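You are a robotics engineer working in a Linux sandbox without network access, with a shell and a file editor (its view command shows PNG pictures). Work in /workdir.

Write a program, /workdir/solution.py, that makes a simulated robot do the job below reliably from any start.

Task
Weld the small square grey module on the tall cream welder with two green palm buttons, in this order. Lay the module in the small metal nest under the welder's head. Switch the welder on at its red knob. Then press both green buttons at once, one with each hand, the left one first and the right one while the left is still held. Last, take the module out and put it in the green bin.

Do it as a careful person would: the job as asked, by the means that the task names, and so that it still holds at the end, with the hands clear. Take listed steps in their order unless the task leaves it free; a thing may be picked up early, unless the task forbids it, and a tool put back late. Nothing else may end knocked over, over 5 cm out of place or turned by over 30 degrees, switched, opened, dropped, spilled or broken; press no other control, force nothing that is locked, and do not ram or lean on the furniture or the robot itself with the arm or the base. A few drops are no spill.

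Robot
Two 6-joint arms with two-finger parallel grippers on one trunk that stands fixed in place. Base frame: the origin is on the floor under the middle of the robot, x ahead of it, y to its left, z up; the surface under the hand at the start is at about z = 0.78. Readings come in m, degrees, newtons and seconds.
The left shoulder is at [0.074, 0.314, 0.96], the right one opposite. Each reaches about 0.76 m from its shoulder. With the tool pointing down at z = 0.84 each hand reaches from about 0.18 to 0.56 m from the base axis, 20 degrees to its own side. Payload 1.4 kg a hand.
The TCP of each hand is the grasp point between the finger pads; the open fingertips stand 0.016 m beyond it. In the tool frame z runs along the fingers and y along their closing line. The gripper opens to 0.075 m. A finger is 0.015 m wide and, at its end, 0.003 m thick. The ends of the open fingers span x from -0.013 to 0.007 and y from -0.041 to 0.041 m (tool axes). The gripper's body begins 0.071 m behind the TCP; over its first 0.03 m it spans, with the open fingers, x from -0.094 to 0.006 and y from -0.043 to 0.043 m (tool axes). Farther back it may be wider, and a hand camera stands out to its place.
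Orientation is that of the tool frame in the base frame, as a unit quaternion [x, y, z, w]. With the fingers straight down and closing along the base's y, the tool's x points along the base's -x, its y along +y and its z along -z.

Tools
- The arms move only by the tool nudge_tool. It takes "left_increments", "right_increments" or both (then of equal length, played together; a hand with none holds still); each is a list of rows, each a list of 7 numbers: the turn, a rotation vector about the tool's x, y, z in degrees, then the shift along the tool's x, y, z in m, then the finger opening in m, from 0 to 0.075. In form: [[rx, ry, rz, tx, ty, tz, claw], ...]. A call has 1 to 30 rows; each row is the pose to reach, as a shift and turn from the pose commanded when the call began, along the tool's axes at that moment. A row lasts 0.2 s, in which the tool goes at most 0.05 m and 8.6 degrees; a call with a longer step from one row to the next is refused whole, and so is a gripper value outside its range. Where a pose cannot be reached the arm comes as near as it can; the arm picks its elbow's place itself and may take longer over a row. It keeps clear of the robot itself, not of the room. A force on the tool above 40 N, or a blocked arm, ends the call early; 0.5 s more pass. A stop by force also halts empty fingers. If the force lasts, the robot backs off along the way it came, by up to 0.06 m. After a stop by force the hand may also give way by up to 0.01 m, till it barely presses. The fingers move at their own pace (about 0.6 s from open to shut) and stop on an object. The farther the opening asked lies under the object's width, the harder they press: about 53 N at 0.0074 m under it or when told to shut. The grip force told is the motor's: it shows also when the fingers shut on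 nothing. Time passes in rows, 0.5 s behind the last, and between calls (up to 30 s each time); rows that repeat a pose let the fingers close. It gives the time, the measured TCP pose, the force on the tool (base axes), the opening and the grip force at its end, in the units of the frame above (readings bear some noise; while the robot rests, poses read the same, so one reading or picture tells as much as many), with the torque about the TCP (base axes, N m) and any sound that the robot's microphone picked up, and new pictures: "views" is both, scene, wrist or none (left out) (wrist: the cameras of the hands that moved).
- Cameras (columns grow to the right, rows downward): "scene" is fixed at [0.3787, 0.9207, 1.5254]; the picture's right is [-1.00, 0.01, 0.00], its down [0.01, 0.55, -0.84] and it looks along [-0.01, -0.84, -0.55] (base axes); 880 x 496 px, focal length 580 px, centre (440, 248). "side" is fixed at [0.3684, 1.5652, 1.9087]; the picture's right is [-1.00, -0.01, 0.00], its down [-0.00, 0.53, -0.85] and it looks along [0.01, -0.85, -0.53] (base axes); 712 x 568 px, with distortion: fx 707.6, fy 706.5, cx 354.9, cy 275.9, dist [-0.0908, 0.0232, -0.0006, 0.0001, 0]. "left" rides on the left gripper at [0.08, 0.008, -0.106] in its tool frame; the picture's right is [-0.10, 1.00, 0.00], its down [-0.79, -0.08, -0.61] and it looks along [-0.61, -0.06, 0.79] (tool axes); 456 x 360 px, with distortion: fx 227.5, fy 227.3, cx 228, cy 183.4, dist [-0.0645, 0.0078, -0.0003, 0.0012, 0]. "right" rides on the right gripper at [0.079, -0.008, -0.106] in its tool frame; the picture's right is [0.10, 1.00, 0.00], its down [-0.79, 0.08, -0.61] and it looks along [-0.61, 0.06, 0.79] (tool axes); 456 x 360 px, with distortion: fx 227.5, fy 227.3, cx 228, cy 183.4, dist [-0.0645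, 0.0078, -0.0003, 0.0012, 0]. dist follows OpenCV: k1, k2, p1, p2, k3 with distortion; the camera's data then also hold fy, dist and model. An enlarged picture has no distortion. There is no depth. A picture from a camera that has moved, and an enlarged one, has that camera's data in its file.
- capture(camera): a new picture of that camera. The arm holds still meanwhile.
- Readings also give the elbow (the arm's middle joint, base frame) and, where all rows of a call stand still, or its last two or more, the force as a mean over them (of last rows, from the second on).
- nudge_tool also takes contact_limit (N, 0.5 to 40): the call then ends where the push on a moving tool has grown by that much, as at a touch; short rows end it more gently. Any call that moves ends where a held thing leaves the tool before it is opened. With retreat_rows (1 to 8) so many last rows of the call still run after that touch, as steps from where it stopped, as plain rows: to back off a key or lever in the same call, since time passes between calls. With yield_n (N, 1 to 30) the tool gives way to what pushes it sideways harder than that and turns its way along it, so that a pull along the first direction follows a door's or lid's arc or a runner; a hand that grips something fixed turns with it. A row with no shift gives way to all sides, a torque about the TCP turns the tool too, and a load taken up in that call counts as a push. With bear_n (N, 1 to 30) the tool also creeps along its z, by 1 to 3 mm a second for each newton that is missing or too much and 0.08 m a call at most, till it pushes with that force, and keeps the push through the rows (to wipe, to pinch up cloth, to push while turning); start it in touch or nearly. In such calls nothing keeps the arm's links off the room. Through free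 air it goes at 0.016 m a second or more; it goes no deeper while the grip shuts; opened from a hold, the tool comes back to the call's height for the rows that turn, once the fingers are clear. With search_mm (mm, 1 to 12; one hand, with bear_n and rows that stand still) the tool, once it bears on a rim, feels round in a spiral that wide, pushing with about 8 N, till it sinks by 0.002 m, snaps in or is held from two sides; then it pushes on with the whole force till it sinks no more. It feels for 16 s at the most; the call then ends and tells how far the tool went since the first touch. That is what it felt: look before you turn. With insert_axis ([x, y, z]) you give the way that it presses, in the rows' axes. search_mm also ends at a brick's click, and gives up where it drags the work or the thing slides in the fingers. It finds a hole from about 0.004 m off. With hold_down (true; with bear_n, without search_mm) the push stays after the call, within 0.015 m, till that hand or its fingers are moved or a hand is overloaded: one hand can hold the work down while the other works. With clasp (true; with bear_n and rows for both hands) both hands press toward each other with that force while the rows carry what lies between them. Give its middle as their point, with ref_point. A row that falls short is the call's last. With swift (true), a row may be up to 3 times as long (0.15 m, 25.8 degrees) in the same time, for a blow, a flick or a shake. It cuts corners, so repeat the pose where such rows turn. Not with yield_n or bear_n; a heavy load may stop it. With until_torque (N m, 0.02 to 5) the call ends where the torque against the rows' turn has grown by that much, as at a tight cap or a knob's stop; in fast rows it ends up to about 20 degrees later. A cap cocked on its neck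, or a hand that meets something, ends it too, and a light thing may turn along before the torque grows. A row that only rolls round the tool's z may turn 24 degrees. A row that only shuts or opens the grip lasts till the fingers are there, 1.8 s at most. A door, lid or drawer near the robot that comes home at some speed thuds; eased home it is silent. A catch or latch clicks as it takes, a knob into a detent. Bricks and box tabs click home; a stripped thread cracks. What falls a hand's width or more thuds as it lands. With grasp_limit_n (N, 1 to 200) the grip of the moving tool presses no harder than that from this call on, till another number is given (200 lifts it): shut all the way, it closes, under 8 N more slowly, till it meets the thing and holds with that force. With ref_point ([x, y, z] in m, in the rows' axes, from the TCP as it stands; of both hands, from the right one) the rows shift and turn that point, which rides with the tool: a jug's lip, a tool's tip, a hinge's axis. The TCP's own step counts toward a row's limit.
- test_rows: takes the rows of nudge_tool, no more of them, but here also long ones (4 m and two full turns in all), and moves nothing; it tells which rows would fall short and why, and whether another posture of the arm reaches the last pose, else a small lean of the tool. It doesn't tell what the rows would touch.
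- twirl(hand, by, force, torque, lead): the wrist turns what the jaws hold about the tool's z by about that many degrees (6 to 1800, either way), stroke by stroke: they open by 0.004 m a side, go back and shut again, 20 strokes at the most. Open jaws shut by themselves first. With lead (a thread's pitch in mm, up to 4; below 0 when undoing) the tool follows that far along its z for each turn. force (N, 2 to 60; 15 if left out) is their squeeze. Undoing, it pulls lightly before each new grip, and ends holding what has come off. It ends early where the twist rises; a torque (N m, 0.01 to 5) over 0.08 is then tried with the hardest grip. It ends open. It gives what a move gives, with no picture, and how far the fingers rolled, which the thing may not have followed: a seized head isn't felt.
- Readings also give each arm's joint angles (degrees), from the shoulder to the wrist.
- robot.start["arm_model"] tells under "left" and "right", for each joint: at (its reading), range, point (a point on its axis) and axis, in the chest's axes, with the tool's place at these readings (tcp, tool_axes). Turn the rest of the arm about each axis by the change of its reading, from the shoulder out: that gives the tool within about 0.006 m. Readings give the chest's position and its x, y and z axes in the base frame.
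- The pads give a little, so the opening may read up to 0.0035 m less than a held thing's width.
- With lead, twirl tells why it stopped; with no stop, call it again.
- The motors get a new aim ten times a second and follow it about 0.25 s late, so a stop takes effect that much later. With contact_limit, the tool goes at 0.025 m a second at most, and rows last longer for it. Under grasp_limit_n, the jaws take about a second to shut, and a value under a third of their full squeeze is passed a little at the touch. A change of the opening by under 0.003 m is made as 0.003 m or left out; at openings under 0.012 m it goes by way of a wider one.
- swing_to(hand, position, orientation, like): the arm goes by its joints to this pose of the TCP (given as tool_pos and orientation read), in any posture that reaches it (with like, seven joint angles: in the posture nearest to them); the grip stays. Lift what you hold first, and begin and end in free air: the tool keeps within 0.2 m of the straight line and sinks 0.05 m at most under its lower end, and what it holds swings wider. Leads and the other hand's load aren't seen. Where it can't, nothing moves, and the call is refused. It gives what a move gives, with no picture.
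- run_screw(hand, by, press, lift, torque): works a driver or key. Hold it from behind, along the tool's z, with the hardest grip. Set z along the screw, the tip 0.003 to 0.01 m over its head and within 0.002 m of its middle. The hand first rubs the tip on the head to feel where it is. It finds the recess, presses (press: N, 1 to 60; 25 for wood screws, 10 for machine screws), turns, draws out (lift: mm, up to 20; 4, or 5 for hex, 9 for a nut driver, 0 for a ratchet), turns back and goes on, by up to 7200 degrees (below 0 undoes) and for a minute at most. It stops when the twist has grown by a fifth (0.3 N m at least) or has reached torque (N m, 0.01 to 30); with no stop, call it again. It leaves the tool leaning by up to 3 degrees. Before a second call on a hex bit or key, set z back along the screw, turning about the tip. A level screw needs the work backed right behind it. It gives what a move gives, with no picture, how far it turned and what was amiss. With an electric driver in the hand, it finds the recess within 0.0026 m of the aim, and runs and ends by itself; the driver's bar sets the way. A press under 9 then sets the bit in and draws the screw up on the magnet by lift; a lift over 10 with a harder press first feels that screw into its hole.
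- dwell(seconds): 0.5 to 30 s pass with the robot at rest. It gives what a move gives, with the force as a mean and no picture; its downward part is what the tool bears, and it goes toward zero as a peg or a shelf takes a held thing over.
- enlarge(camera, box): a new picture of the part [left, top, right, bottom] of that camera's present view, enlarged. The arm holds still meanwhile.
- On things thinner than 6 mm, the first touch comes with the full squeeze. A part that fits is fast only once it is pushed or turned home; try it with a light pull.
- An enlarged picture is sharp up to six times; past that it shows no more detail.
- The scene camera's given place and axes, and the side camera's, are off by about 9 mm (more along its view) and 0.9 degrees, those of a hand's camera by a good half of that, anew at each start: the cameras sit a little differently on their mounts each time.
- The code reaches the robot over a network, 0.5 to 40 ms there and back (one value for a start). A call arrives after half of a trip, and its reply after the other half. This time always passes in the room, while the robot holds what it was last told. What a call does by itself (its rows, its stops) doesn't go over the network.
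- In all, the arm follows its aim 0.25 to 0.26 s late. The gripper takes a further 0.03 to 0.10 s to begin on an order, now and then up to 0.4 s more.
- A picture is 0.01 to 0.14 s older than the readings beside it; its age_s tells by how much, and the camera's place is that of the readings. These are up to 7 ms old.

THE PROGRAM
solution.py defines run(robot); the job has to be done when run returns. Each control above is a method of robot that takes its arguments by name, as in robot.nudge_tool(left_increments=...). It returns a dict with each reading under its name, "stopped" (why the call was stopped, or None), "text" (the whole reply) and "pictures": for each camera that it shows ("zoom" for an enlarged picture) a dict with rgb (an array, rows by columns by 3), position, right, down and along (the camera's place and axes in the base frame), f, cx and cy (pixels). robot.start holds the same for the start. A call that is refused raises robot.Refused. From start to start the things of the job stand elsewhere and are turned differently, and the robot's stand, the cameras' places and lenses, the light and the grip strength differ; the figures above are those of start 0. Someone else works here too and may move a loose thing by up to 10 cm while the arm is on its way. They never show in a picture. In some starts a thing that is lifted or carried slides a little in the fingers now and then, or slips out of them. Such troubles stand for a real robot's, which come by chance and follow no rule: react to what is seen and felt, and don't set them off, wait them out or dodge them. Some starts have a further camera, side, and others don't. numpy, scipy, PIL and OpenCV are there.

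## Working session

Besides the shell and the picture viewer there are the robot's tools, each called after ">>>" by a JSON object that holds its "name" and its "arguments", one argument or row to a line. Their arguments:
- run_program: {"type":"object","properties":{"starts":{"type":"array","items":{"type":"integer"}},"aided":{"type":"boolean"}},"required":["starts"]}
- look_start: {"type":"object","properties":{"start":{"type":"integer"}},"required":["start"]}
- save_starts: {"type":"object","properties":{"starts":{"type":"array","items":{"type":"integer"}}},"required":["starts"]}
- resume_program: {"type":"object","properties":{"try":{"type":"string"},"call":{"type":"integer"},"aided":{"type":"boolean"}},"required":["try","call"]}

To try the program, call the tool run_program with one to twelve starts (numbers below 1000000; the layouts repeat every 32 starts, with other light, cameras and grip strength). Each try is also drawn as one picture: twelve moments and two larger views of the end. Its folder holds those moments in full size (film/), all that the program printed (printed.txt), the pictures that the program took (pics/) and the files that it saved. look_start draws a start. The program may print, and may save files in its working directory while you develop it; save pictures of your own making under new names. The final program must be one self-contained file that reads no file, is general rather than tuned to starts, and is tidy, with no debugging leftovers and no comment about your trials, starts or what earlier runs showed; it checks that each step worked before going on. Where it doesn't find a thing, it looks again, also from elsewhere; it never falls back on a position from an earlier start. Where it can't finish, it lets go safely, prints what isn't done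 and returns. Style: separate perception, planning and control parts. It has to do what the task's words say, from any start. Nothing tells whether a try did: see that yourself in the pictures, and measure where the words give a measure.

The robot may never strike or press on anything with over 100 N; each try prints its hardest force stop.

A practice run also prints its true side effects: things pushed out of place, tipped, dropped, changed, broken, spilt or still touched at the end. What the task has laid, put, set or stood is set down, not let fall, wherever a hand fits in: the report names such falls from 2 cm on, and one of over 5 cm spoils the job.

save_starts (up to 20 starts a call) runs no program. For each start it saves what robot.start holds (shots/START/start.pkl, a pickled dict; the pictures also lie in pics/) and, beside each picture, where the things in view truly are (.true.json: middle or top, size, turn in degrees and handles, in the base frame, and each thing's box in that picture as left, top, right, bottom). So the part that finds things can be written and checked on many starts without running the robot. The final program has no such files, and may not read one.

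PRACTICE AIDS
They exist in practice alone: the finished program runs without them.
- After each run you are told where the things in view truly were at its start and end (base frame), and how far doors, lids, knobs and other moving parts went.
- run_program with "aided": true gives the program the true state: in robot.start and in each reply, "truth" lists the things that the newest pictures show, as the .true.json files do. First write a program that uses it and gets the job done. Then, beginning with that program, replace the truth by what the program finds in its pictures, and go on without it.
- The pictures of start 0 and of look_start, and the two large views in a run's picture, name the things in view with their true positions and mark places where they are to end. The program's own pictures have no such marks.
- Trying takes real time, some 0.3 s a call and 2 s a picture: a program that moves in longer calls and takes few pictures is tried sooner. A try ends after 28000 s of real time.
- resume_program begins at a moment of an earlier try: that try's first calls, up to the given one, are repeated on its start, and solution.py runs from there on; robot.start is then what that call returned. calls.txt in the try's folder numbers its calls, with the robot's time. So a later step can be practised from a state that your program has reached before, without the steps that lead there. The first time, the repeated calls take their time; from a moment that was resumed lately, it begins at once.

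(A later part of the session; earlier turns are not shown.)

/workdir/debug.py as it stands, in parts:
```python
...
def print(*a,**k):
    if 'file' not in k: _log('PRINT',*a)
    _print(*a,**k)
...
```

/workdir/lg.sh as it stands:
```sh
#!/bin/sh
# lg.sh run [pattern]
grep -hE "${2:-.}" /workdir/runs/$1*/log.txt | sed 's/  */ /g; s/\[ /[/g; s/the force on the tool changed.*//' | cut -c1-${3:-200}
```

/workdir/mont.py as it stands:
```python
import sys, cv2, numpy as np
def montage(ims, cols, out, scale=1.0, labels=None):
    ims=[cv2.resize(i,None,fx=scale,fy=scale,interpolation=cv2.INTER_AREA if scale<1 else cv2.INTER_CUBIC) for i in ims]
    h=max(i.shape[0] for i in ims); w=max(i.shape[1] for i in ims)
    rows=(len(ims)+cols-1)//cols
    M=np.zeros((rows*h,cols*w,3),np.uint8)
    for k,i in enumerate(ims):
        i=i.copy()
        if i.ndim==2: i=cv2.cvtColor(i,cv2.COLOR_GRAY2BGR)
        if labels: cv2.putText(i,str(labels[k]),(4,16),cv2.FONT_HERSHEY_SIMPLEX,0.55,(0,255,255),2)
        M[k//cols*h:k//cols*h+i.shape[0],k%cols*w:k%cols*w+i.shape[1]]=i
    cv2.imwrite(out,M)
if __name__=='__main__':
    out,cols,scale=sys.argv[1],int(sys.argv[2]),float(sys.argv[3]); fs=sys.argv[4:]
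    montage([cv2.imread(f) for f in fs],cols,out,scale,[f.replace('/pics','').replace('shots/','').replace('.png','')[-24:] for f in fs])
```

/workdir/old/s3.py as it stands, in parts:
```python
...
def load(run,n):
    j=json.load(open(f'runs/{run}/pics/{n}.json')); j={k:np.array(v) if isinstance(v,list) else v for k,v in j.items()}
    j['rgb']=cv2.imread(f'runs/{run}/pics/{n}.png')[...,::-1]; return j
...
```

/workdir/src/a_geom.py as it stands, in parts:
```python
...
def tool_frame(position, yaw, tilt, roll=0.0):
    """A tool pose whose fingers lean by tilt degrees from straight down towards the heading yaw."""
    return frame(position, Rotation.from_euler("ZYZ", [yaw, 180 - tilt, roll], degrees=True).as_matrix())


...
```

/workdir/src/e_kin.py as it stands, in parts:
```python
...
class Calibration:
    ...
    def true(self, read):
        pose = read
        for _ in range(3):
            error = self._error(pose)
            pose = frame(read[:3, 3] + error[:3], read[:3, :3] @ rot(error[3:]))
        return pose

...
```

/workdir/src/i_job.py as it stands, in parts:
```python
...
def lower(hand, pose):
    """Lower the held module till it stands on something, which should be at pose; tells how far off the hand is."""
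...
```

```bash
cd /workdir && cat src/c_fit.py src/d_find.py src/e_kin.py
```

```text
# ---------------------------------------------------------------- perception: outlines in pictures

FAINT_EDGE, CLEAR_EDGE = 0.02, 0.12
EDGE_NOISE = 2.0


class View:
    """One picture and the model of its camera."""

    def __init__(self, picture):
        self.rgb = np.asarray(picture["rgb"])
        self.size = np.array(self.rgb.shape[1::-1])
        axes = np.array([picture["right"], picture["down"], picture["along"]], float).T
        self.pose = frame(picture["position"], Rotation.from_matrix(axes).as_matrix())
        self.focal = np.array([picture["f"], picture.get("fy", picture["f"])], float)
        self.centre = np.array([picture["cx"], picture["cy"]], float) - 0.5
        self.dist = np.array(picture.get("dist", [0.0] * 5), float)
        self._maps = {}

    def project(self, points):
        """Pixels of points in the camera's frame; points far outside the view land outside the picture."""
        depth = np.maximum(points[..., 2], 1e-3)
        x, y = points[..., 0] / depth, points[..., 1] / depth
        k1, k2, p1, p2, k3 = self.dist
        r2 = np.minimum(x * x + y * y, 3.0)
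        gain = 1 + r2 * (k1 + r2 * (k2 + r2 * k3))
        xc, yc = np.clip(x, -2, 2), np.clip(y, -2, 2)
        u = x * gain + 2 * p1 * xc * yc + p2 * (r2 + 2 * xc * xc)
        v = y * gain + p1 * (r2 + 2 * yc * yc) + 2 * p2 * xc * yc
        return np.stack([u, v], -1) * self.focal + self.centre

    def holds(self, pixels, margin=1.0):
        return np.all((pixels >= margin) & (pixels <= self.size - 1 - margin), axis=-1)

    def channel(self, weights, blur):
        """A weighted sum of the log colours, whose steps depend on neither brightness nor colour cast."""
        key = (weights, blur)
        if key not in self._maps:
            smooth = cv2.GaussianBlur(self.rgb.astype(np.float32), (0, 0), blur)
            self._maps[key] = np.log(smooth + 14.0) @ np.float32(weights)
        return self._maps[key]

    def sample(self, weights, blur, pixels):
        return map_coordinates(self.channel(weights, blur), [pixels[..., 1], pixels[..., 0]], order=1, mode="nearest")


@dataclass
class Outline:
    """Points on a model's visible contours, with what to expect there in one view."""
    view: View
    points: np.ndarray
    normals: np.ndarray
    parts: list
    owner: np.ndarray

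    def profiles(self, pixels, offsets, blur):
        """How strongly the picture steps, the way each part's edge should, along each normal."""
        along = pixels[:, None] + offsets[None, :, None] * self.normals[:, None]
        half = 0.7 * blur * self.normals[:, None]
        steps = np.zeros(along.shape[:2])
        for index, part in enumerate(self.parts):
            rows = self.owner == index
            if rows.any():
                inner = self.view.sample(part.colour, blur, (along - half)[rows])
                step = inner - self.view.sample(part.colour, blur, (along + half)[rows])
                steps[rows] = step if part.signed else np.abs(step)
        return steps


def hidden_by(eye, points, solids):
    """Which points cannot be seen from eye; each solid is given by the planes that bound it."""
    rays = points - eye
    hidden = np.zeros(len(points), bool)
    end = 1 - 0.0015 / np.linalg.norm(rays, axis=1)
    for planes in solids:
        slope, gap = rays @ planes[:, :3].T, -(planes[:, :3] @ eye + planes[:, 3])
        cut = gap / np.where(np.abs(slope) < 1e-12, 1e-12, slope)
        enter = np.where(slope < 0, cut, 0).max(axis=1)
        hidden |= enter < np.minimum(np.where(slope >= 0, cut, np.inf).min(axis=1), end)
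    return hidden


def outline_of(parts, view, pose, blockers=(), spacing=3.0):
    """The contours of parts at pose (model to camera). blockers are solids in the camera's frame."""
    eye = inverse(pose)[:3, 3]
    points, normals, owner = [np.zeros((0, 3))], [np.zeros((0, 2))], [np.zeros(0, int)]
    for index, part in enumerate(parts):
        corners = apply(pose, part.corners)
        if part.colour is None or corners[:, 2].min() < 0.01:
            continue
        ring = ConvexHull(corners[:, :2] / corners[:, 2:], qhull_options="QJ").vertices
        ring = np.r_[ring, ring[0]]
        length = np.r_[0, np.cumsum(np.linalg.norm(np.diff(view.project(corners[ring]), axis=0), axis=1))]
        count = int(np.clip(length[-1] / spacing, 8, part.most))
        marks = np.interp((np.arange(count) + 0.5) * length[-1] / count, length, np.arange(len(ring)))
        edge = np.minimum(marks.astype(int), len(ring) - 2)
        start, way = part.corners[ring[edge]], np.diff(part.corners[ring], axis=0)[edge]
        spots = start + (marks - edge)[:, None] * way
        pixels = view.project(apply(pose, spots))
        tangent = view.project(apply(pose, spots + 0.01 * way)) - pixels
        outward = tangent[:, ::-1] * [1, -1] / (np.linalg.norm(tangent, axis=1, keepdims=True) + 1e-12)
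        others = [other.planes for other in parts if other is not part and other.planes is not None]
        keep = view.holds(pixels) & ~hidden_by(eye, spots, others)
        keep &= ~hidden_by(np.zeros(3), apply(pose, spots), blockers)
        if part.only is not None:
            keep &= part.only(spots)
        if part.facing:
            downward = view.project(apply(pose, spots - [0, 0, 0.01])) - pixels
            keep &= part.facing * np.sum(downward * outward, axis=1) > 0.15 * np.linalg.norm(downward, axis=1)
        points.append(spots[keep])
        normals.append(outward[keep])
        owner.append(np.full(keep.sum(), index))
    return Outline(view, np.vstack(points), np.vstack(normals), parts, np.concatenate(owner))


def nearest_edges(outline, pose, reach, blur):
    """For each outline point the pixel of the best edge within reach, and a weight from 0 to 1."""
    pixels = outline.view.project(apply(pose, outline.points))
    pitch = max(0.25, reach / 12)
    offsets = np.arange(-reach, reach + pitch / 2, pitch)
    steps = outline.profiles(pixels, offsets, blur)
    peak = np.zeros_like(steps)
    peak[:, 1:-1] = steps[:, 1:-1] * ((steps[:, 1:-1] >= steps[:, :-2]) & (steps[:, 1:-1] >= steps[:, 2:]))
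    best = np.clip(np.argmax(peak * np.exp(-0.7 * (offsets / reach) ** 2), axis=1), 1, len(offsets) - 2)
    rows = np.arange(len(best))
    before, here, after = (steps[rows, best + k] for k in (-1, 0, 1))
    fine = np.clip(0.5 * (before - after) / np.minimum(before - 2 * here + after, -1e-9), -0.5, 0.5)
    weight = np.clip((peak[rows, best] - FAINT_EDGE) / (CLEAR_EDGE - FAINT_EDGE), 0, 1)
    return pixels + (offsets[best] + fine * pitch)[:, None] * outline.normals, weight


def slide_onto(parts, view, pose, blockers, angle):
    """Turn the camera by up to angle degrees, roll it and change its distance till the outline matches best."""
    outline = outline_of(parts, view, pose, blockers, spacing=5.0)
    if len(outline.points) < 10:
        return pose
    seen = apply(pose, outline.points)
    middle = seen.mean(axis=0)
    ahead = middle / np.linalg.norm(middle)
    across = np.cross([0, 1, 0], ahead)
    across /= np.linalg.norm(across)
    blur = float(np.round(max(1.5, view.focal[0] * np.radians(angle) / 20), 1))
    pitch = blur / view.focal[0]
    grid = np.arange(-np.radians(angle), np.radians(angle) + pitch / 2, pitch)
    turns = np.array([a * across + b * np.cross(ahead, across) for a in grid for b in grid])
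    matrices = Rotation.from_rotvec(turns).as_matrix()
    prior = 1 - 0.15 * np.sum(turns ** 2, axis=1) / np.radians(angle) ** 2
    slopes = {}
    for part in parts:
        if part.colour is not None and part.colour not in slopes:
            slopes[part.colour] = np.stack(np.gradient(view.channel(part.colour, blur))[::-1], -1) * -1.4 * blur
    best = (-np.inf, pose)
    for scale, roll in itertools.product((1.0, 0.93, 1.07), (0.0, -angle / 2.5, angle / 2.5)):
        change = frame((scale - 1) * middle, rot(ahead * np.radians(roll)))
        pixels = np.rint(view.project(apply(change, seen) @ matrices.transpose(0, 2, 1))).astype(int)
        inside = view.holds(pixels)
        pixels[~inside] = 0
        score = np.zeros(len(turns))
        for index, part in enumerate(parts):
            rows = outline.owner == index
            if rows.any():
                step = np.sum(slopes[part.colour][pixels[:, rows, 1], pixels[:, rows, 0]] * outline.normals[rows], -1)
                step = np.clip(step, -0.05, 0.25) if part.signed else 0.5 * np.minimum(np.abs(step), 0.25)
                score += np.sum(step * inside[:, rows], axis=1)
        winner = np.argmax(score * prior)
        if (score * prior)[winner] > best[0]:
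            best = ((score * prior)[winner], frame(rotation=matrices[winner]) @ change @ pose)
    return best[1]


@dataclass
class Fit:
    pose: np.ndarray
    support: float
    count: int


def fit_outline(parts, views, pose, prior, blockers=(), reaches=(6, 4, 2.5, 1.5, 1.5)):
    """Move pose (model to camera) till the outline lies on the edges in views, all taken from one place.

    prior(pose) gives the deviations from what is known beforehand, in standard deviations.
    reaches are the search distances of the rounds, in quarters of a degree.
    """
    support, count = 0.0, 0
    for reach in reaches:
        matches = []
        for view in views:
            outline = outline_of(parts, view, pose, blockers)
            span = max(1.5, reach * view.focal[0] * np.radians(0.25))
            blur = 0.8 if span < 3 else 1.2 if span < 10 else 2.0
            matches.append((outline, *nearest_edges(outline, pose, span, blur), span))
        weight = np.concatenate([match[2] for match in matches])
        spans = np.concatenate([np.full(len(match[2]), match[3]) for match in matches])
        if weight.sum() < 8:
            return Fit(pose, 0.0, 0)

        def misses(trial):
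            gaps = [np.sum((outline.view.project(apply(trial, outline.points)) - edges) * outline.normals, axis=1)
                    for outline, edges, _, _ in matches]
            return np.r_[np.concatenate(gaps) / EDGE_NOISE, prior(trial)]

        for _ in range(4):
            miss = misses(pose)
            slope = np.array([misses(pose @ twist(1e-5 * unit)) - miss for unit in np.eye(6)]).T / 1e-5
            gaps = miss[:len(weight)] * EDGE_NOISE
            trust = np.r_[weight / (1 + (3 * gaps / spans) ** 2), np.ones(len(miss) - len(weight))]
            pose = pose @ twist(-np.linalg.solve(slope.T @ (slope * trust[:, None]), slope.T @ (trust * miss)))
        count = len(weight)
        support = np.mean((weight > 0.15) & (np.abs(gaps) < np.maximum(0.9, 0.4 * spans)))
    return Fit(pose, float(support), count)


# ---------------------------------------------------------------- perception: finding the things

WORKSPACE = ((0.4, 0.9), (-0.45, 0.45))
TABLE_PATCH = ((-0.26, 0.22), (-0.75, 0.62))
CELL = 0.002


@dataclass
class Sight:
    """What a camera saw from one place: a picture and maybe an enlarged part of it."""
    views: list
    camera: np.ndarray
    blockers: tuple = ()

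    def in_camera(self, pose):
        return inverse(self.camera) @ pose

    def without(self, solids, pose, margin):
        """The same sight, leaving out whatever these solids at pose cover."""
        return Sight(self.views, self.camera, self.blockers + blockers_of(solids, self.in_camera(pose), margin))


def grid(xs, ys, z, pitch):
    x, y = np.meshgrid(np.arange(*xs, pitch), np.arange(*ys, pitch), indexing="ij")
    return np.stack([x, y, np.full_like(x, z)], -1)


def peaks(score, count, spacing):
    """The places of the highest local maxima."""
    tops = np.argwhere((score == maximum_filter(score, spacing)) & (score > 0))
    chosen = []
    for top in sorted(tops, key=lambda top: -score[tuple(top)]):
        if len(chosen) < count and all(np.abs(top - other).max() > spacing / 2 for other in chosen):
            chosen.append(top)
    return [tuple(top) for top in chosen]


def blockers_of(solids, to_camera, margin):
    """Solids as they hide things from a camera, grown by margin."""
    return tuple(planes_of(apply(to_camera, corners)) - [0, 0, 0, margin] for corners in solids)


def held_to(guess, sigmas, pivot=np.eye(4)):
    """A prior that keeps a pose near guess, measuring the difference in the model's frame pivot."""
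    back = inverse(guess @ pivot)
    return lambda pose: untwist(back @ pose @ pivot) / sigmas


def fit_near(parts, sight, guess, sigmas, pivot=np.eye(4), search=0.0):
    """Fit parts, believed at guess in the base frame, to a sight; search is the doubt in degrees of view."""
    start = sight.in_camera(guess)
    prior, blockers = held_to(start, sigmas, pivot), sight.blockers
    pose = slide_onto(parts, sight.views[0], start, blockers, search) if search else start
    rough = fit_outline(parts, sight.views[:1], pose, prior, blockers, reaches=(6, 4, 2.5))
    fit = fit_outline(parts, sight.views, rough.pose, prior, blockers, reaches=(2.5, 1.5, 1.2))
    return Fit(sight.camera @ fit.pose, fit.support, fit.count)


def spot_welder(sights, doubts):
    """Likely places of the nest, best first, from the two green buttons and the red knob."""
    nests = grid(*WORKSPACE, TABLE_Z + NEST_HEIGHT, 0.005)
    marks = [(BUTTONS["left"] - [0, 0, 0.007], GREEN), (BUTTONS["right"] - [0, 0, 0.007], GREEN),
             (KNOB + [0.013, 0, 0], RED)]
    score = np.zeros(nests.shape[:2])
    for sight, doubt in zip(sights, doubts):
        view, to_camera = sight.views[0], inverse(sight.camera)
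        radius = 0.017 * view.focal[0] / np.linalg.norm(nests.mean(axis=(0, 1)) - sight.camera[:3, 3])
        blobs = {colour: np.clip(view.channel(colour, 0.4 * radius) - view.channel(colour, 1.6 * radius) - 0.03, 0, 0.25)
                 for colour in (GREEN, RED)}
        pixels = [view.project(apply(to_camera, nests + place)) for place, _ in marks]
        reach = np.radians(doubt) * view.focal[0]
        shifts = np.linspace(-reach, reach, 2 * int(reach / (0.7 * radius) + 1) + 1)
        best = np.zeros_like(score)
        for shift in itertools.product(shifts, shifts):
            seen = sum(map_coordinates(blobs[colour], (spots + shift).T[::-1], order=0).T
                       for spots, (_, colour) in zip(pixels, marks))
            best = np.maximum(best, seen * (1 - 0.1 * np.dot(shift, shift) / reach ** 2))
        score += best ** 2
    return [upright(nests[top], 0) for top in peaks(cv2.GaussianBlur(score, (0, 0), 1.5), 3, 17)]


class TopView:
    """A sight laid onto a level plane, on a grid in the welder's frame."""

    def __init__(self, sight, welder, height):
        self.view, self.welder = sight.views[0], welder
        self.cells = grid(*TABLE_PATCH, height - NEST_HEIGHT, CELL)
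        points = apply(sight.in_camera(welder), self.cells)
        self.pixels = self.view.project(points)
        self.seen = self.view.holds(self.pixels)
        grown = [planes - [0, 0, 0, 0.002] for planes in sight.blockers]
        self.seen[self.seen] = ~hidden_by(np.zeros(3), points[self.seen], grown)
        self.worktop = self.seen & (np.abs(self.cells[..., 0] + 0.07) < 0.09)

    def shade(self, colour):
        """A colour mix in each cell, less what is usual on the table."""
        values = self.view.sample(colour, 0.8, self.pixels)
        return np.where(self.seen, values - np.median(values[self.worktop]), 0).astype(np.float32)

    def place(self, cell, height):
        return apply(self.welder, [*self.cells[cell][:2], height - NEST_HEIGHT])


def spot_module(sight, welder, height):
    """Likely places of a module that lies at this height over the table: a white label with grey all round."""
    top = TopView(sight, welder, height + MODULE_TOP)
    bright, grey = top.shade(BRIGHT), top.shade(GREY)
    angles = np.radians(np.arange(0, 360, 45))
    ring = np.rint(0.0195 / CELL * np.c_[np.cos(angles), np.sin(angles)]).astype(int)
    rim_bright, rim_grey = (np.array([np.roll(cv2.blur(shade, (3, 3)), step, (0, 1)) for step in ring])
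                            for shade in (bright, grey))
    score = np.minimum(cv2.blur(bright, (7, 7)) - np.sort(rim_bright, axis=0)[-2], 2 * np.sort(rim_grey, axis=0)[1])
    return [top.place(cell, height) for cell in peaks(score - 0.15, 3, 25)]


def spot_bin(sight, welder):
    """Likely places of the bin: large patches of a deeper green than the table's."""
    top = TopView(sight, welder, 0.6 * BIN_TOP)
    green = (top.shade(DEEP_GREEN) > 0.08) & (top.shade(GREEN) > 0.05)
    score = cv2.GaussianBlur(green.astype(np.float32), (0, 0), 0.05 / CELL)
    return [top.place(cell, 0) for cell in peaks(score - 0.4, 2, 60)]


def fit_lying(parts, sight, guesses, search=0.0):
    """The best fit of a thing that stands on a level surface, starting from each of the guesses."""
    sigmas = np.array([0.02, 0.02, 0.004, 0.02, 0.02, 0.3])
    fits = [fit_near(parts, sight, guess, sigmas, search=search) for guess in guesses]
    return max(fits, key=lambda fit: fit.support * min(fit.count, 60))


def map_table(sight, welder):
    """The table's front edge as an x of the welder's frame, which cells were seen, and which of them aren't bare."""
    top = TopView(sight, welder, 0.5 * CLUTTER_TOP)
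    tint = np.hypot(cv2.blur(top.shade(GREY), (3, 3)), cv2.blur(top.shade(DEEP_GREEN), (3, 3)))
    odd = (tint > 0.17) & top.seen
    bare = (top.seen & ~odd).sum(axis=1) > 0.5 * np.maximum(top.seen.sum(axis=1), 40)
    front = int(np.argmax(np.convolve(bare, np.ones(8), "valid") == 8))
    edge = top.cells[front, 0, 0] if front > 3 and odd[front - 3].sum() > 20 else None
    return edge, top.seen, cv2.morphologyEx(odd.astype(np.uint8), cv2.MORPH_OPEN, np.ones((3, 3))) > 0


# ---------------------------------------------------------------- planning: what the arms can reach

LIMIT_MARGIN = np.radians(4)
ELBOW, STRAIGHT_ELBOW, LEAST_ELBOW = 2, np.radians(15), np.radians(28)


class Kinematics:
    """An arm's joints, from the robot's own model of them. The methods take stacks of poses or of angles."""

    def __init__(self, model, chest):
        self.used = [index for index, axis in enumerate(model["axis"]) if np.any(axis)]
        self.rest = np.radians(model["at"])[self.used]
        self.low, self.high = np.radians(model["range"])[self.used].T
        self.low[ELBOW] = STRAIGHT_ELBOW
        self.points = apply(chest, np.array(model["point"])[self.used])
        axes = np.array(model["axis"])[self.used] @ chest[:3, :3].T
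        self.axes = axes / np.linalg.norm(axes, axis=1, keepdims=True)
        self.tool = chest @ frame(model["tcp"], Rotation.from_matrix(np.transpose(model["tool_axes"])).as_matrix())

    def forward(self, joints):
        """The tool's positions, rotations and Jacobians, and the places of the joints."""
        turn, shift, axes, origins = np.tile(np.eye(3), (len(joints), 1, 1)), np.zeros((len(joints), 3)), [], []
        for point, axis, angle in zip(self.points, self.axes, (joints - self.rest).T):
            axes.append(turn @ axis)
            origins.append(turn @ point + shift)
            turn = turn @ Rotation.from_rotvec(np.outer(angle, axis)).as_matrix()
            shift = origins[-1] - turn @ point
        position = turn @ self.tool[:3, 3] + shift
        columns = [np.c_[np.cross(axis, position - origin), axis] for axis, origin in zip(axes, origins)]
        return position, turn @ self.tool[:3, :3], np.stack(columns, -1), np.stack(origins, 1)

    def solve(self, poses):
        """The joint angles that come nearest to the poses, and by how much they miss."""
        poses = np.asarray(poses)
        joints = np.tile(self.rest, (len(poses), 1))
        scale = np.repeat([1.0, 0.2], 3)
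        for _ in range(30):
            position, rotation, jacobian, _ = self.forward(joints)
            miss = np.c_[poses[:, :3, 3] - position, rotvec(poses[:, :3, :3] @ rotation.transpose(0, 2, 1))] * scale
            if np.abs(miss).max() < 1e-5:
                break
            slope = jacobian.transpose(0, 2, 1) * scale
            step = np.linalg.solve(slope @ slope.transpose(0, 2, 1) + 5e-5 * np.eye(6), slope @ miss[..., None])[..., 0]
            step /= np.maximum(1, np.abs(step).max(axis=1, keepdims=True) / 0.35)
            joints = np.clip(joints + step, self.low, self.high)
        return joints, np.linalg.norm(miss, axis=1)

    def posture(self, poses):
        """The angle that the tightest joint has to spare (-1 out of reach), and balls that cover wrist and forearm."""
        joints, miss = self.solve(poses)
        spare = np.minimum(joints - self.low, self.high - joints).min(axis=1) - LIMIT_MARGIN
        slack = np.where(miss < 0.001, np.minimum(spare, joints[:, ELBOW] - LEAST_ELBOW), -1.0)
        elbow, *wrist = self.forward(joints)[3][:, ELBOW:].transpose(1, 0, 2)
        return slack, np.stack([*wrist, *(wrist[0] + part * (elbow - wrist[0]) for part in (0.25, 0.5, 0.75))], 1)


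class Calibration:
    """How a hand's true pose differs from its reading: a shift in the base frame and a turn in the tool's.

    The difference changes with the posture, so it is blended from the nearest places where it was seen.
    """

    def __init__(self):
        self.samples = []

    @staticmethod
    def _distance(first, second):
        return np.linalg.norm(first[:3, 3] - second[:3, 3]) + 0.1 * np.linalg.norm(first[:3, :3] - second[:3, :3])

    def add(self, read, true):
        self.samples = [sample for sample in self.samples if self._distance(sample[0], true) > 0.06]
        self.samples.append((true, np.r_[true[:3, 3] - read[:3, 3], rotvec(read[:3, :3].T @ true[:3, :3])]))

    def _error(self, pose):
        if not self.samples:
            return np.zeros(6)
        weights = [(self._distance(place, pose) + 0.02) ** -4 for place, _ in self.samples]
        return np.average([error for _, error in self.samples], axis=0, weights=weights)

    def doubt(self, pose):
        """The standard deviations of the true pose, in metres and radians."""
        if not self.samples:
            return np.repeat([0.02, np.radians(4)], 3)
        far = min(1.0, min(self._distance(place, pose) for place, _ in self.samples) / 0.25)
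        return np.repeat([0.002 + 0.002 * far, np.radians(0.5 + 0.7 * far)], 3)

    def true(self, read):
        pose = read
        for _ in range(3):
            error = self._error(pose)
            pose = frame(read[:3, 3] + error[:3], read[:3, :3] @ rot(error[3:]))
        return pose

    def read(self, true):
        error = self._error(true)
        return frame(true[:3, 3] - error[:3], true[:3, :3] @ rot(-error[3:]))
```

```bash
cd /workdir && ls runs | tail -8; ls runs/019*; cat runs/019*/calls.txt | tail -70 | cut -c1-150
```

```text
014_start0
015_start0
016_start3
017_start0
017_start3
018_start0
018_start3
019_start3
b_left_left.png
b_left_scene.png
b_right_right.png
b_right_scene.png
c0_scene.png
c1_scene.png
c2_scene.png
c3_scene.png
c4_scene.png
c5_scene.png
calls.txt
clutter012.png
clutter016.png
clutter024.png
clutter027.png
d_scene.png
f000_calibrate_camera.jpg
f001_fit_welder.jpg
f002_fit_welder.jpg
f003_calibrate_camera.jpg
f004_fit_welder.jpg
f005_fit_welder.jpg
f006_fit_welder.jpg
f007_fit_module.jpg
f008_fit_welder.jpg
f009_fit_bin.jpg
f010_fit_welder.jpg
f011_fit_module.jpg
f012_fit_welder.jpg
f013_fit_welder.jpg
f014_fit_welder.jpg
f015_fit_module.jpg
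f016_fit_welder.jpg
f017_fit_welder.jpg
f018_fit_welder.jpg
f019_fit_module.jpg
f020_fit_welder.jpg
f021_fit_welder.jpg
f022_fit_welder.jpg
f023_fit_welder.jpg
f024_fit_welder.jpg
f025_fit_welder.jpg
f026_fit_module.jpg
film
film.png
fits.pkl
k0_left.png
k1_left.png
k2_left.png
k3_left.png
k4_left.png
k4_scene.png
log.txt
moves.pkl
pics
printed.txt
solution.py
117 133.0 s capture
118 135.3 s nudge_tool
119 135.3 s capture
120 136.7 s nudge_tool
121 136.7 s capture
122 141.4 s nudge_tool
123 141.4 s capture
124 142.7 s nudge_tool
125 144.7 s nudge_tool
126 144.7 s capture
127 148.6 s nudge_tool
128 148.6 s capture
129 148.6 s capture
130 149.7 s dwell
131 149.7 s capture
132 149.7 s enlarge
133 153.6 s nudge_tool
134 157.0 s nudge_tool
135 158.0 s dwell
136 158.0 s capture
137 158.0 s enlarge
138 160.9 s nudge_tool
139 162.4 s nudge_tool
140 163.6 s nudge_tool
141 164.3 s nudge_tool
142 168.3 s nudge_tool
143 169.3 s dwell
144 169.3 s capture
145 169.3 s enlarge
146 174.0 s nudge_tool
147 175.5 s nudge_tool
148 176.2 s nudge_tool
149 179.2 s nudge_tool
150 179.2 s capture
151 179.2 s capture
152 182.1 s nudge_tool
153 182.1 s capture
154 182.1 s capture
155 183.2 s dwell
156 183.2 s capture
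157 184.2 s dwell
158 184.2 s capture
159 185.3 s dwell
160 185.3 s capture
161 186.3 s dwell
162 186.3 s capture
163 187.4 s dwell
164 187.4 s capture
165 188.4 s dwell
166 188.4 s capture
167 189.8 s nudge_tool
168 189.8 s capture
169 191.1 s nudge_tool
170 191.1 s capture
171 199.8 s nudge_tool
172 203.8 s nudge_tool
173 204.8 s dwell
174 204.8 s capture
175 204.9 s enlarge
176 208.0 s nudge_tool
177 210.1 s nudge_tool
178 212.2 s nudge_tool
179 214.5 s nudge_tool
180 216.0 s nudge_tool
181 217.0 s nudge_tool
182 219.2 s nudge_tool
183 220.2 s dwell
184 220.2 s capture
185 220.2 s enlarge
186 228.6 s nudge_tool
```

```bash
cd /workdir && ./lg.sh 019 . 260 | awk -F'[][ ]' '$2>=108' | grep -v '^\[.*\] *\(move\|reach\|go\|visit\)<' | head -70; cat runs/019*/printed.txt | tail -20; python3 - <<'E'
import json,glob
f=sorted(glob.glob('/workdir/shots/3/pics/*scene*.true.json'))
print(f)
d=json.load(open(f[0]))
for t in (d if isinstance(d,list) else d.get('things',d)): 
    if 'weld' in str(t).lower(): print(t)
E
```

```text
[108 124] f18 fit_welder sup 0.78 n 409 [-0.1 -0.2 0.3 -0.2 0. -0. ]
[108 124] f19 fit_module sup 0.95 n 472 at [3.2 -2.7 0.5] 0.5 tilt 0.0 err [1.2 -0.7 0.5] -0.5 true [2. -2. 0.] 1.0 tilt 0
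[108 124] PRINT Done: load.
[110 129] opening left 0.04 -> 0.0402
[113 130] f20 fit_welder sup 0.60 n 171 [4.6 2.4 -3.7 1.1 0.6 -0.2]
[113 130] PRINT True
[119 135] feel left short -0.7 miss [0.6 0.3 1.1] rot [0.1 -0.1 -0.2] F [-5.1 2.3 0.4] TRUE [2. -2. 0.] yaw 1 tilt 0
[120 137] opening left 0.0 -> 0.0109
[122 141] TEXT heard: click
[123 141] [0.1 -2.1 7.4 5. -0.9 91.5] [4.3 -2.7 -0.1] 0.0109 {'power switch': 90.0, 'left palm button': -0.0, 'right palm button': -0.0, 'tool': -0.0, 'ram': -0.0}
[124 143] opening left 0.04 -> 0.0402
[125 145] switch_on<run left read+ [-64.3 2.1 -1.8] miss [1.7 0.3 -1.1]
[127 149] switch_on<run left read+ [2.3 -1.9 1.1] miss [0.9 -0.7 1.1]
[132 150] f21 fit_welder sup 0.65 n 158 [-1.2 2.3 -0.2 -0. 0.2 0.2]
[132 150] {'power switch': 90.0, 'left palm button': -0.0, 'right palm button': -0.0, 'tool': -0.0, 'ram': -0.0}
[133 154] PRINT Done: knob.
[137 158] f22 fit_welder sup 0.77 n 294 [-2.7 -1.5 2.6 0.6 0.5 -0.1]
[137 158] PRINT True
[138 161] opening left 0.0 -> 0.0
[145 169] f23 fit_welder sup 0.64 n 272 [3.3 -4.1 -1.4 -1.9 -0.2 -0.3]
[145 169] PRINT True
[146 174] opening right 0.0 -> 0.0
[149 179] TEXT heard: click
[149 179] t: 179.2
left_mean force: [2.1, -0.29, 5.64]
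left_still pressing with: 10
left_joint angles: [14.0, 57.3, 0.0, 51.6, 48.0, 89.8, 0.5]
right_mean force: [-5.55, -2.97, -0.27]
right_joint angles: [24.6, 51.1, 0.0, 59.7, 34.3, 89.5, 1.0]
left joints allow a turn about the tool's z of: [120.0, -120.0]
chest position: [-0.0001, 0.0, 0.9599]
chest axes: [[1.0, 0.0, 0.0003], [0.0, 1.0, 0.0], [-0.0003, 0.0, 1.0]]
heard: click
[151 179] [1. -0.5 -4.5] [2.8 0. 8.7] {'power switch': 90.0, 'left palm button': 0.004, 'right palm button': -0.0, 'tool': -0.0, 'ram': -0.0}
[152 182] TEXT heard: click, thud
[152 182] t: 182.1
left_mean force: [0.68, 0.04, 10.32]
left_still pressing with: 10
left_joint angles: [14.1, 57.1, 0.0, 52.2, 47.5, 89.9, 0.5]
right_mean force: [1.73, 0.75, 6.16]
right_still pressing with: 10
right_joint angles: [24.6, 52.1, 0.0, 62.3, 29.9, 89.6, 1.0]
right joints allow a turn about the tool's z of: [120.0, -120.0]
chest position: [-0.0007, 0.0001, 0.96]
chest axes: [[1.0, 0.0, 0.0006], [0.0, 1.0, 0.0001], [-0.0006, -0.0001, 1.0]]
heard: click, thud
[154 182] [2.2 0.9 -6.2] [3.9 1.1 9.6] {'power switch': 90.0, 'left palm button': 0.004, 'right palm button': 0.004, 'tool': -0.0, 'ram': -0.0}
[156 183] {'power switch': 90.0, 'left palm button': 0.004, 'right palm button': 0.004, 'tool': -0.0, 'ram': -0.0} t: 183.2
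left_mean force: [1.49, 0.03, 11.59]
left_still pressing with: 10
[158 184] {'power switch': 90.0, 'left palm button': 0.004, 'right palm button': 0.004, 'tool': -0.0, 'ram': -0.0} 
[160 185] {'power switch': 90.0, 'left palm button': 0.004, 'right palm button': 0.004, 'tool': -0.0, 'ram': -0.0} 
[162 186] {'power switch': 90.0, 'left palm button': 0.004, 'right palm button': 0.004, 'tool': -0.0, 'ram': -0.0} 
[164 187] {'power switch': 90.0, 'left palm button': 0.004, 'right palm button': 0.004, 'tool': -0.0, 'ram': -0.0} 
[166 188] {'power switch': 90.0, 'left palm button': 0.004, 'right palm button': 0.004, 'tool': -0.0, 'ram': -0.0} 
[167 190] press_buttons<run left read+ [0.7 0.2 5.2] miss [1.7 -0.5 -30.2]
[168 190] {'power switch': 90.0, 'left palm button': 0.0003, 'right palm button': 0.004, 'tool': -0.0, 'ram': -0.0}
[169 191] press_buttons<run right read+ [-10.4 -6.3 8.7] miss [-4.3 -3. -28.3]
[170 191] {'power switch': 90.0, 'left palm button': 0.0005, 'right palm button': -0.0, 'tool': -0.0, 'ram': -0.0}
[170 191] PRINT Done: buttons.
[170 191] PLAN left tilt 67 yaw 1 -> [-133. -120. -45.] 0 cost 4.5 edge -0.21799999999999997 room 5.1000000000000005 24.0
[172 204] TEXT heard: click
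[175 205] f24 fit_welder sup 0.68 n 361 [1. 2.4 -0.5 0. 0.4 0.1]
[179 214] STOPPED stopped in row 8 (left hand): the force on the tool passed its limit at 40 N (the readings are from after the stop); the commanded pose is now the measured one
[179 214] PRINT Trying again: the left hand was stopped on its way (stopped in row 8 (left hand): the force on the tool passed its limit at 40 N (the readings are from after the stop); the commanded pose is now the measured one).
[180 216] opening left 0.075 -> 0.0741
[181 217] let_go<bring left read+ [-4.4 2.6 14.7] miss [-4. 2.7 -1.5]
[185 220] f25 fit_welder sup 0.79 n 400 [2. 5.6 0.9 0.5 -0.6 0.2]
[185 220] f26 fit_module sup 0.94 n 451 at [7.6 -6.4 0.9] 2.1 tilt 0.4 err [0.6 -0.4 0.9] 0.1 true [7. -6. 0.] 2.0 tilt 0
[185 220] PRINT Stopped: there is no room to take the module there. Not done: unload.
Done: load.
True
Done: knob.
True
True
Done: buttons.
Trying again: the left hand was stopped on its way (stopped in row 8 (left hand): the force on the tool passed its limit at 40 N (the readings are from after the stop); the commanded pose is now the measured one).
Stopped: there is no room to take the module there. Not done: unload.
['/workdir/shots/3/pics/000_scene.true.json']
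{'name': 'ultrasonic welder nest', 'top': [0.64, 0.05, 0.825], 'size': [0.058, 0.058], 'yaw': -90.0}
{'name': 'ultrasonic welder power switch', 'centre': [0.589, 0.05, 1.07], 'handles': [[0.582, 0.05, 1.07]], 'moves': 'turns', 'axis': [1.0, 0.0, 0.0], 'pivot': [0.602, 0.05, 1.07], 'now': -0.0, 'shut_open': [0.0, 90.0], 'box': [506, 162, 522, 183]}
{'name': 'ultrasonic welder left palm button', 'centre': [0.59, 0.165, 0.822], 'handles': [[0.59, 0.165, 0.834]], 'moves': 'slides', 'axis': [0.0, 0.0, -1.0], 'now': -0.0, 'shut_open': [0.0, 0.004], 'box': [506, 239, 525, 254]}
{'name': 'ultrasonic welder right palm button', 'centre': [0.59, -0.065, 0.822], 'handles': [[0.59, -0.065, 0.834]], 'moves': 'slides', 'axis': [0.0, 0.0, -1.0], 'now': -0.0, 'shut_open': [0.0, 0.004], 'box': [492, 309, 513, 326]}
{'name': 'ultrasonic welder tool', 'centre': [0.64, 0.05, 0.91], 'moves': 'slides', 'axis': [0.0, 0.0, 1.0], 'now': -0.0, 'shut_open': [0.0, 0.012], 'box': [525, 241, 550, 260]}
{'name': 'ultrasonic welder ram', 'centre': [0.64, 0.05, 1.008], 'moves': 'slides', 'axis': [0.0, 0.0, -1.0], 'now': -0.0, 'shut_open': [0.0, 0.06], 'box': [525, 218, 552, 244]}
```

```bash
cd /workdir && python3 mont.py tmp/m.png 3 0.6 runs/019_start3/k4_scene.png runs/019_start3/b_left_scene.png runs/019_start3/b_right_scene.png runs/019_start3/c1_scene.png runs/019_start3/c5_scene.png runs/019_start3/d_scene.png
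```

```text
(no output)
```

View /workdir/tmp/m.png

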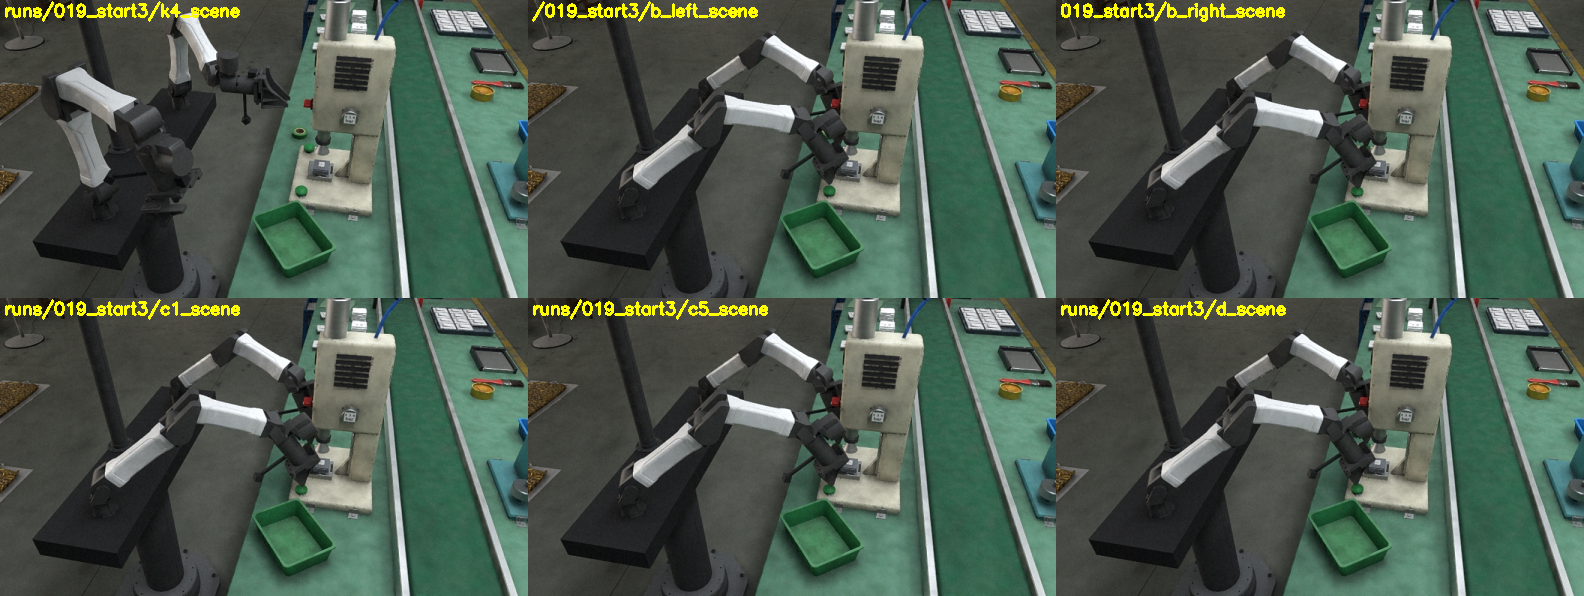

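```bash
cd /workdir && ls runs/019_start3/pics | tail -24; ls runs/019_start3/film; cat runs/019_start3/calls.txt | sed -n 140,152p
```

```text
182_scene.json
182_scene.png
184_scene.json
184_scene.png
186_scene.json
186_scene.png
188_scene.json
188_scene.png
190_scene.json
190_scene.png
192_scene.json
192_scene.png
194_scene.json
194_scene.png
196_scene.json
196_scene.png
201_left.json
201_left.png
202_zoom.json
202_zoom.png
212_left.json
212_left.png
213_zoom.json
213_zoom.png
00_0s.png
01_22s.png
02_40s.png
03_63s.png
04_87s.png
05_109s.png
06_130s.png
07_168s.png
08_183s.png
09_187s.png
10_191s.png
11_229s.png
140 163.6 s nudge_tool
141 164.3 s nudge_tool
142 168.3 s nudge_tool
143 169.3 s dwell
144 169.3 s capture
145 169.3 s enlarge
146 174.0 s nudge_tool
147 175.5 s nudge_tool
148 176.2 s nudge_tool
149 179.2 s nudge_tool
150 179.2 s capture
151 179.2 s capture
152 182.1 s nudge_tool
```

View /workdir/runs/019_start3/film.png

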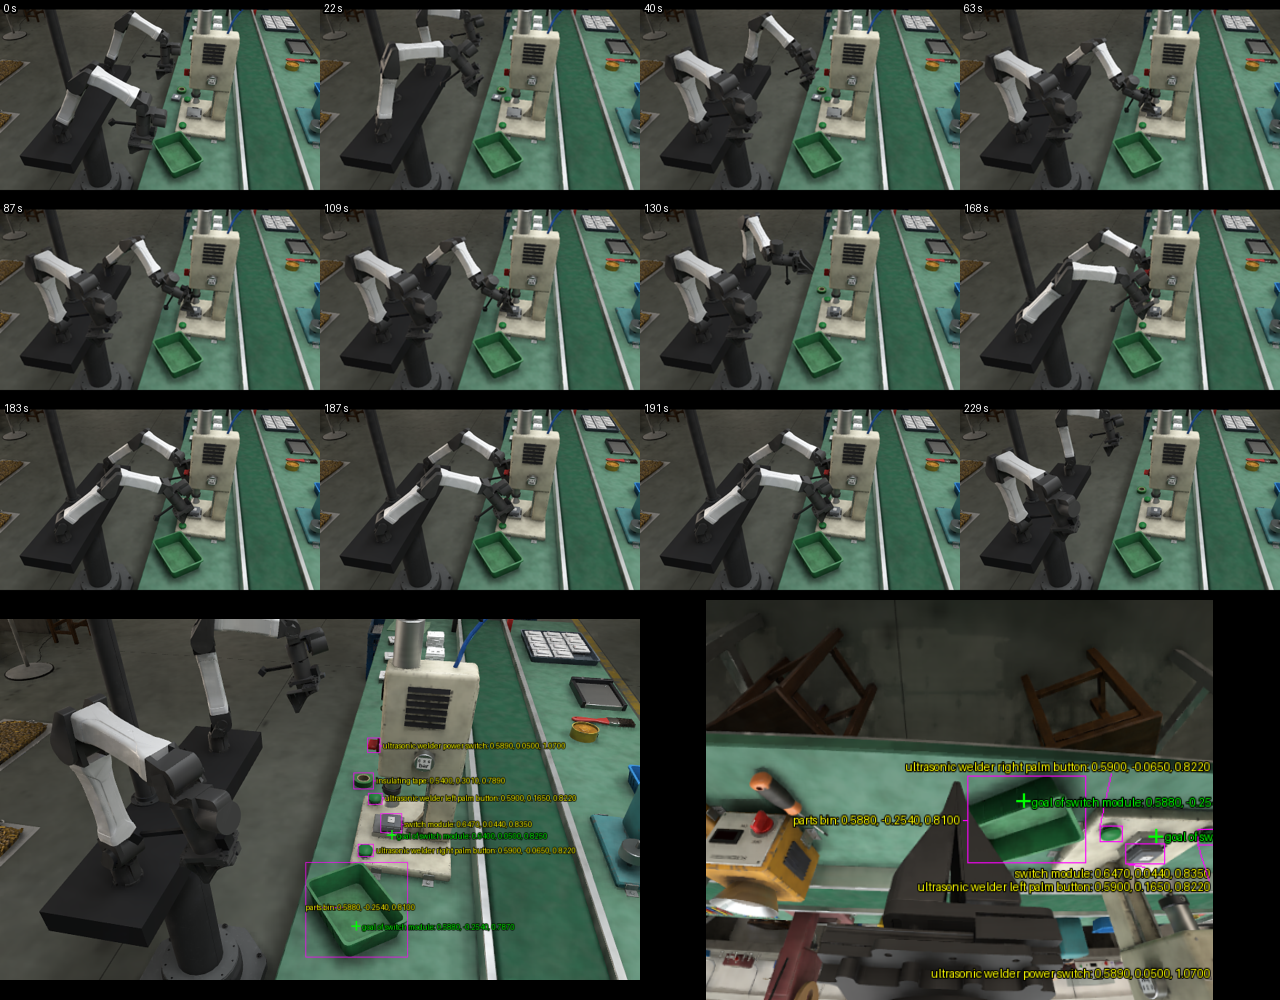

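```bash
cd /workdir && cat > x1.py <<'E'
def run(robot):
    S=robot.start; last={'r':S}
    def R(side): return Rotation.from_quat(last['r'][side+'_orientation']).as_matrix()
    def st(tag,rep=None):
        c=robot.capture(camera='scene'); T=c['truth']
        T={t['name']:t for t in T} if isinstance(T,list) else T
        h=[l for l in (rep or {}).get('text','').split('\n') if 'heard' in l]
        print(tag,rep and rep['t'],h,{k[18:]:round(v['now'],4) for k,v in T.items() if k.startswith('ultra') and 'now' in v}, rep and [rep[s+'_tool_pos'][2] for s in('left','right')], rep and [rep[s+'_wrist_force'][2] for s in('left','right')])
    def call(**k):
        last['r']=robot.nudge_tool(**k); return last['r']
    def row(side,d): return [0,0,0,*(R(side).T@d).tolist(),0.0]
    ax=lambda s:(R(s).T@[0,0,-1.]).tolist()
    st('start',S)
    r=call(left_increments=[[0]*7]*12,bear_n=10,insert_axis=ax('left'),hold_down=True); st('left',r)
    for k in range(12):
        r=call(right_increments=[row('right',[0,0,-0.003])]); st('right',r)
        if 'click' in r['text']: break
    for k in range(5):
        r=call(right_increments=[row('right',[0,0,-0.001 if k<2 else 0])]); st('hold',r)
    r=call(**{s+'_increments':[row(s,[0,0,0.02*k]) for k in(1,2,3,3)] for s in('left','right')}); st('up',r)
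    r=call(**{s+'_increments':[row(s,[-0.03*k,0.015*k*(1 if s=='left' else -1),0.02*k]) for k in(1,2,3,4,5)] for s in('left','right')}); st('back',r)
    p=tool_frame([0.48,0.05,1.09],0,90)
    r=robot.swing_to(hand='left',position=p[:3,3].tolist(),orientation=Rotation.from_matrix(p[:3,:3]).as_quat().tolist())
    cv2.imwrite('disp.png',robot.capture(camera='left')['pictures']['left']['rgb'][::-1,::-1,::-1])
E
cat src/a_geom.py x1.py > solution.py
```

```text
(no output)
```

>>> {"name": "resume_program", "arguments": {
  "try": "019_start3",
  "call": 148,
  "aided": true
}}

```text
start 3: the program ran to its end; ended at 194 s after 37 calls; force stops 0; side effects: none; picture: runs/020_start3/film.png
truly, at the start (base frame, m): switch module middle [0.519, 0.21, 0.79], turned 82.0 degrees; ultrasonic welder nest top [0.64, 0.05, 0.825], turned -90.0 degrees; ultrasonic welder power switch middle [0.589, 0.05, 1.07], turned to -0.0 degrees (shut 0.0, open 90.0); ultrasonic welder left palm button middle [0.59, 0.165, 0.822], slid to -0.0 (shut 0.0, open 0.004); ultrasonic welder right palm button middle [0.59, -0.065, 0.822], slid to -0.0 (shut 0.0, open 0.004); parts bin middle [0.588, -0.254, 0.81], turned 127.0 degrees; insulating tape middle [0.54, 0.301, 0.789], turned 0.0 degrees; ultrasonic welder tool middle [0.64, 0.05, 0.91], slid to -0.0 (shut 0.0, open 0.012); ultrasonic welder ram middle [0.64, 0.05, 1.008], slid to -0.0 (shut 0.0, open 0.06); cross screwdriver middle [0.6, -0.68, 0.795], turned 15.0 degrees
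truly, at the end (base frame, m): switch module middle [0.642, 0.048, 0.835], turned 91.0 degrees; ultrasonic welder nest top [0.64, 0.05, 0.825], turned -90.0 degrees; ultrasonic welder power switch middle [0.589, 0.05, 1.07], turned to 90.0 degrees (shut 0.0, open 90.0); ultrasonic welder left palm button middle [0.59, 0.165, 0.822], slid to -0.0 (shut 0.0, open 0.004); ultrasonic welder right palm button middle [0.59, -0.065, 0.822], slid to -0.0 (shut 0.0, open 0.004); parts bin middle [0.588, -0.254, 0.81], turned 127.0 degrees; ultrasonic welder ram middle [0.64, 0.05, 1.008], slid to -0.0 (shut 0.0, open 0.06); ultrasonic welder tool middle [0.64, 0.05, 0.91], slid to -0.0 (shut 0.0, open 0.012); insulating tape middle [0.54, 0.301, 0.789], turned 0.0 degrees
truly, parts that move: ultrasonic welder power switch turns from 0 (shut) to 90 (open) degrees: -0 at the start, -0 to 90 on the way, 90 at the end; ultrasonic welder left palm button slides from 0 (shut) to 4 (open) mm: -0 at the start, -0 to 4 on the way, -0 at the end; ultrasonic welder right palm button slides from 0 (shut) to 4 (open) mm: -0 at the start, -0 to 3.8 on the way, -0 at the end; ultrasonic welder tool slides from 0 (shut) to 12 (open) mm: -0 at the start, -0 to 6.8 on the way, -0 at the end; ultrasonic welder ram slides from 0 (shut) to 60 (open) mm: -0 at the start, -0 to 60 on the way, -0 at the end
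left palm button': 0.004, 'right palm button': -0.0, 'tool': -0.0, 'ram': -0.0} [0.8409, 0.8733] [8.8, -0.5]
right 179.9 [] {'power switch': 90.0, 'left palm button': 0.004, 'right palm button': -0.0, 'tool': -0.0, 'ram': -0.0} [0.8408, 0.8728] [8.9, 2.0]
right 180.6 [] {'power switch': 90.0, 'left palm button': 0.004, 'right palm button': -0.0, 'tool': -0.0, 'ram': -0.0} [0.8408, 0.8714] [10.4, 3.1]
right 181.4 [] {'power switch': 90.0, 'left palm button': 0.004, 'right palm button': -0.0, 'tool': -0.0, 'ram': -0.0} [0.8405, 0.8696] [12.3, 1.7]
right 182.1 [] {'power switch': 90.0, 'left palm button': 0.004, 'right palm button': -0.0, 'tool': -0.0, 'ram': -0.0} [0.8405, 0.8659] [10.5, 1.7]
right 182.8 [] {'power switch': 90.0, 'left palm button': 0.004, 'right palm button': -0.0, 'tool': -0.0, 'ram': -0.0} [0.8406, 0.8636] [11.8, 2.0]
right 183.6 [] {'power switch': 90.0, 'left palm button': 0.004, 'right palm button': 0.0002, 'tool': -0.0, 'ram': -0.0} [0.8406, 0.8601] [12.3, 1.8]
right 184.3 [] {'power switch': 90.0, 'left palm button': 0.004, 'right palm button': 0.0002, 'tool': -0.0, 'ram': -0.0} [0.8406, 0.8599] [11.7, 3.4]
right 185.0 [] {'power switch': 90.0, 'left palm button': 0.004, 'right palm button': 0.0009, 'tool': -0.0, 'ram': -0.0} [0.8406, 0.8592] [11.5, 4.4]
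right 185.8 ['heard: click, thud'] {'power switch': 90.0, 'left palm button': 0.004, 'right palm button': 0.0033, 'tool': 0.0068, 'ram': 0.06} [0.8408, 0.8565] [13.3, 5.8]
hold 186.5 [] {'power switch': 90.0, 'left palm button': 0.004, 'right palm button': 0.0034, 'tool': -0.0, 'ram': -0.0} [0.841, 0.8564] [12.2, 4.5]
hold 187.2 [] {'power switch': 90.0, 'left palm button': 0.004, 'right palm button': 0.0037, 'tool': -0.0, 'ram': -0.0} [0.841, 0.8561] [12.6, 4.9]
hold 187.9 [] {'power switch': 90.0, 'left palm button': 0.004, 'right palm button': 0.0037, 'tool': -0.0, 'ram': -0.0} [0.841, 0.8561] [12.1, 4.6]
hold 188.7 [] {'power switch': 90.0, 'left palm button': 0.004, 'right palm button': 0.0037, 'tool': -0.0, 'ram': -0.0} [0.841, 0.8561] [11.7, 5.6]
hold 189.4 [] {'power switch': 90.0, 'left palm button': 0.004, 'right palm button': 0.0038, 'tool': -0.0, 'ram': -0.0} [0.841, 0.856] [11.2, 4.0]
up 190.7 [] {'power switch': 90.0, 'left palm button': -0.0, 'right palm button': -0.0, 'tool': -0.0, 'ram': -0.0} [0.8652, 0.8972] [-0.8, -1.8]
back 192.3 [] {'power switch': 90.0, 'left palm button': -0.0, 'right palm button': -0.0, 'ram': -0.0, 'tool': -0.0} [0.9572, 0.9996] [-0.5, 2.4]
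```

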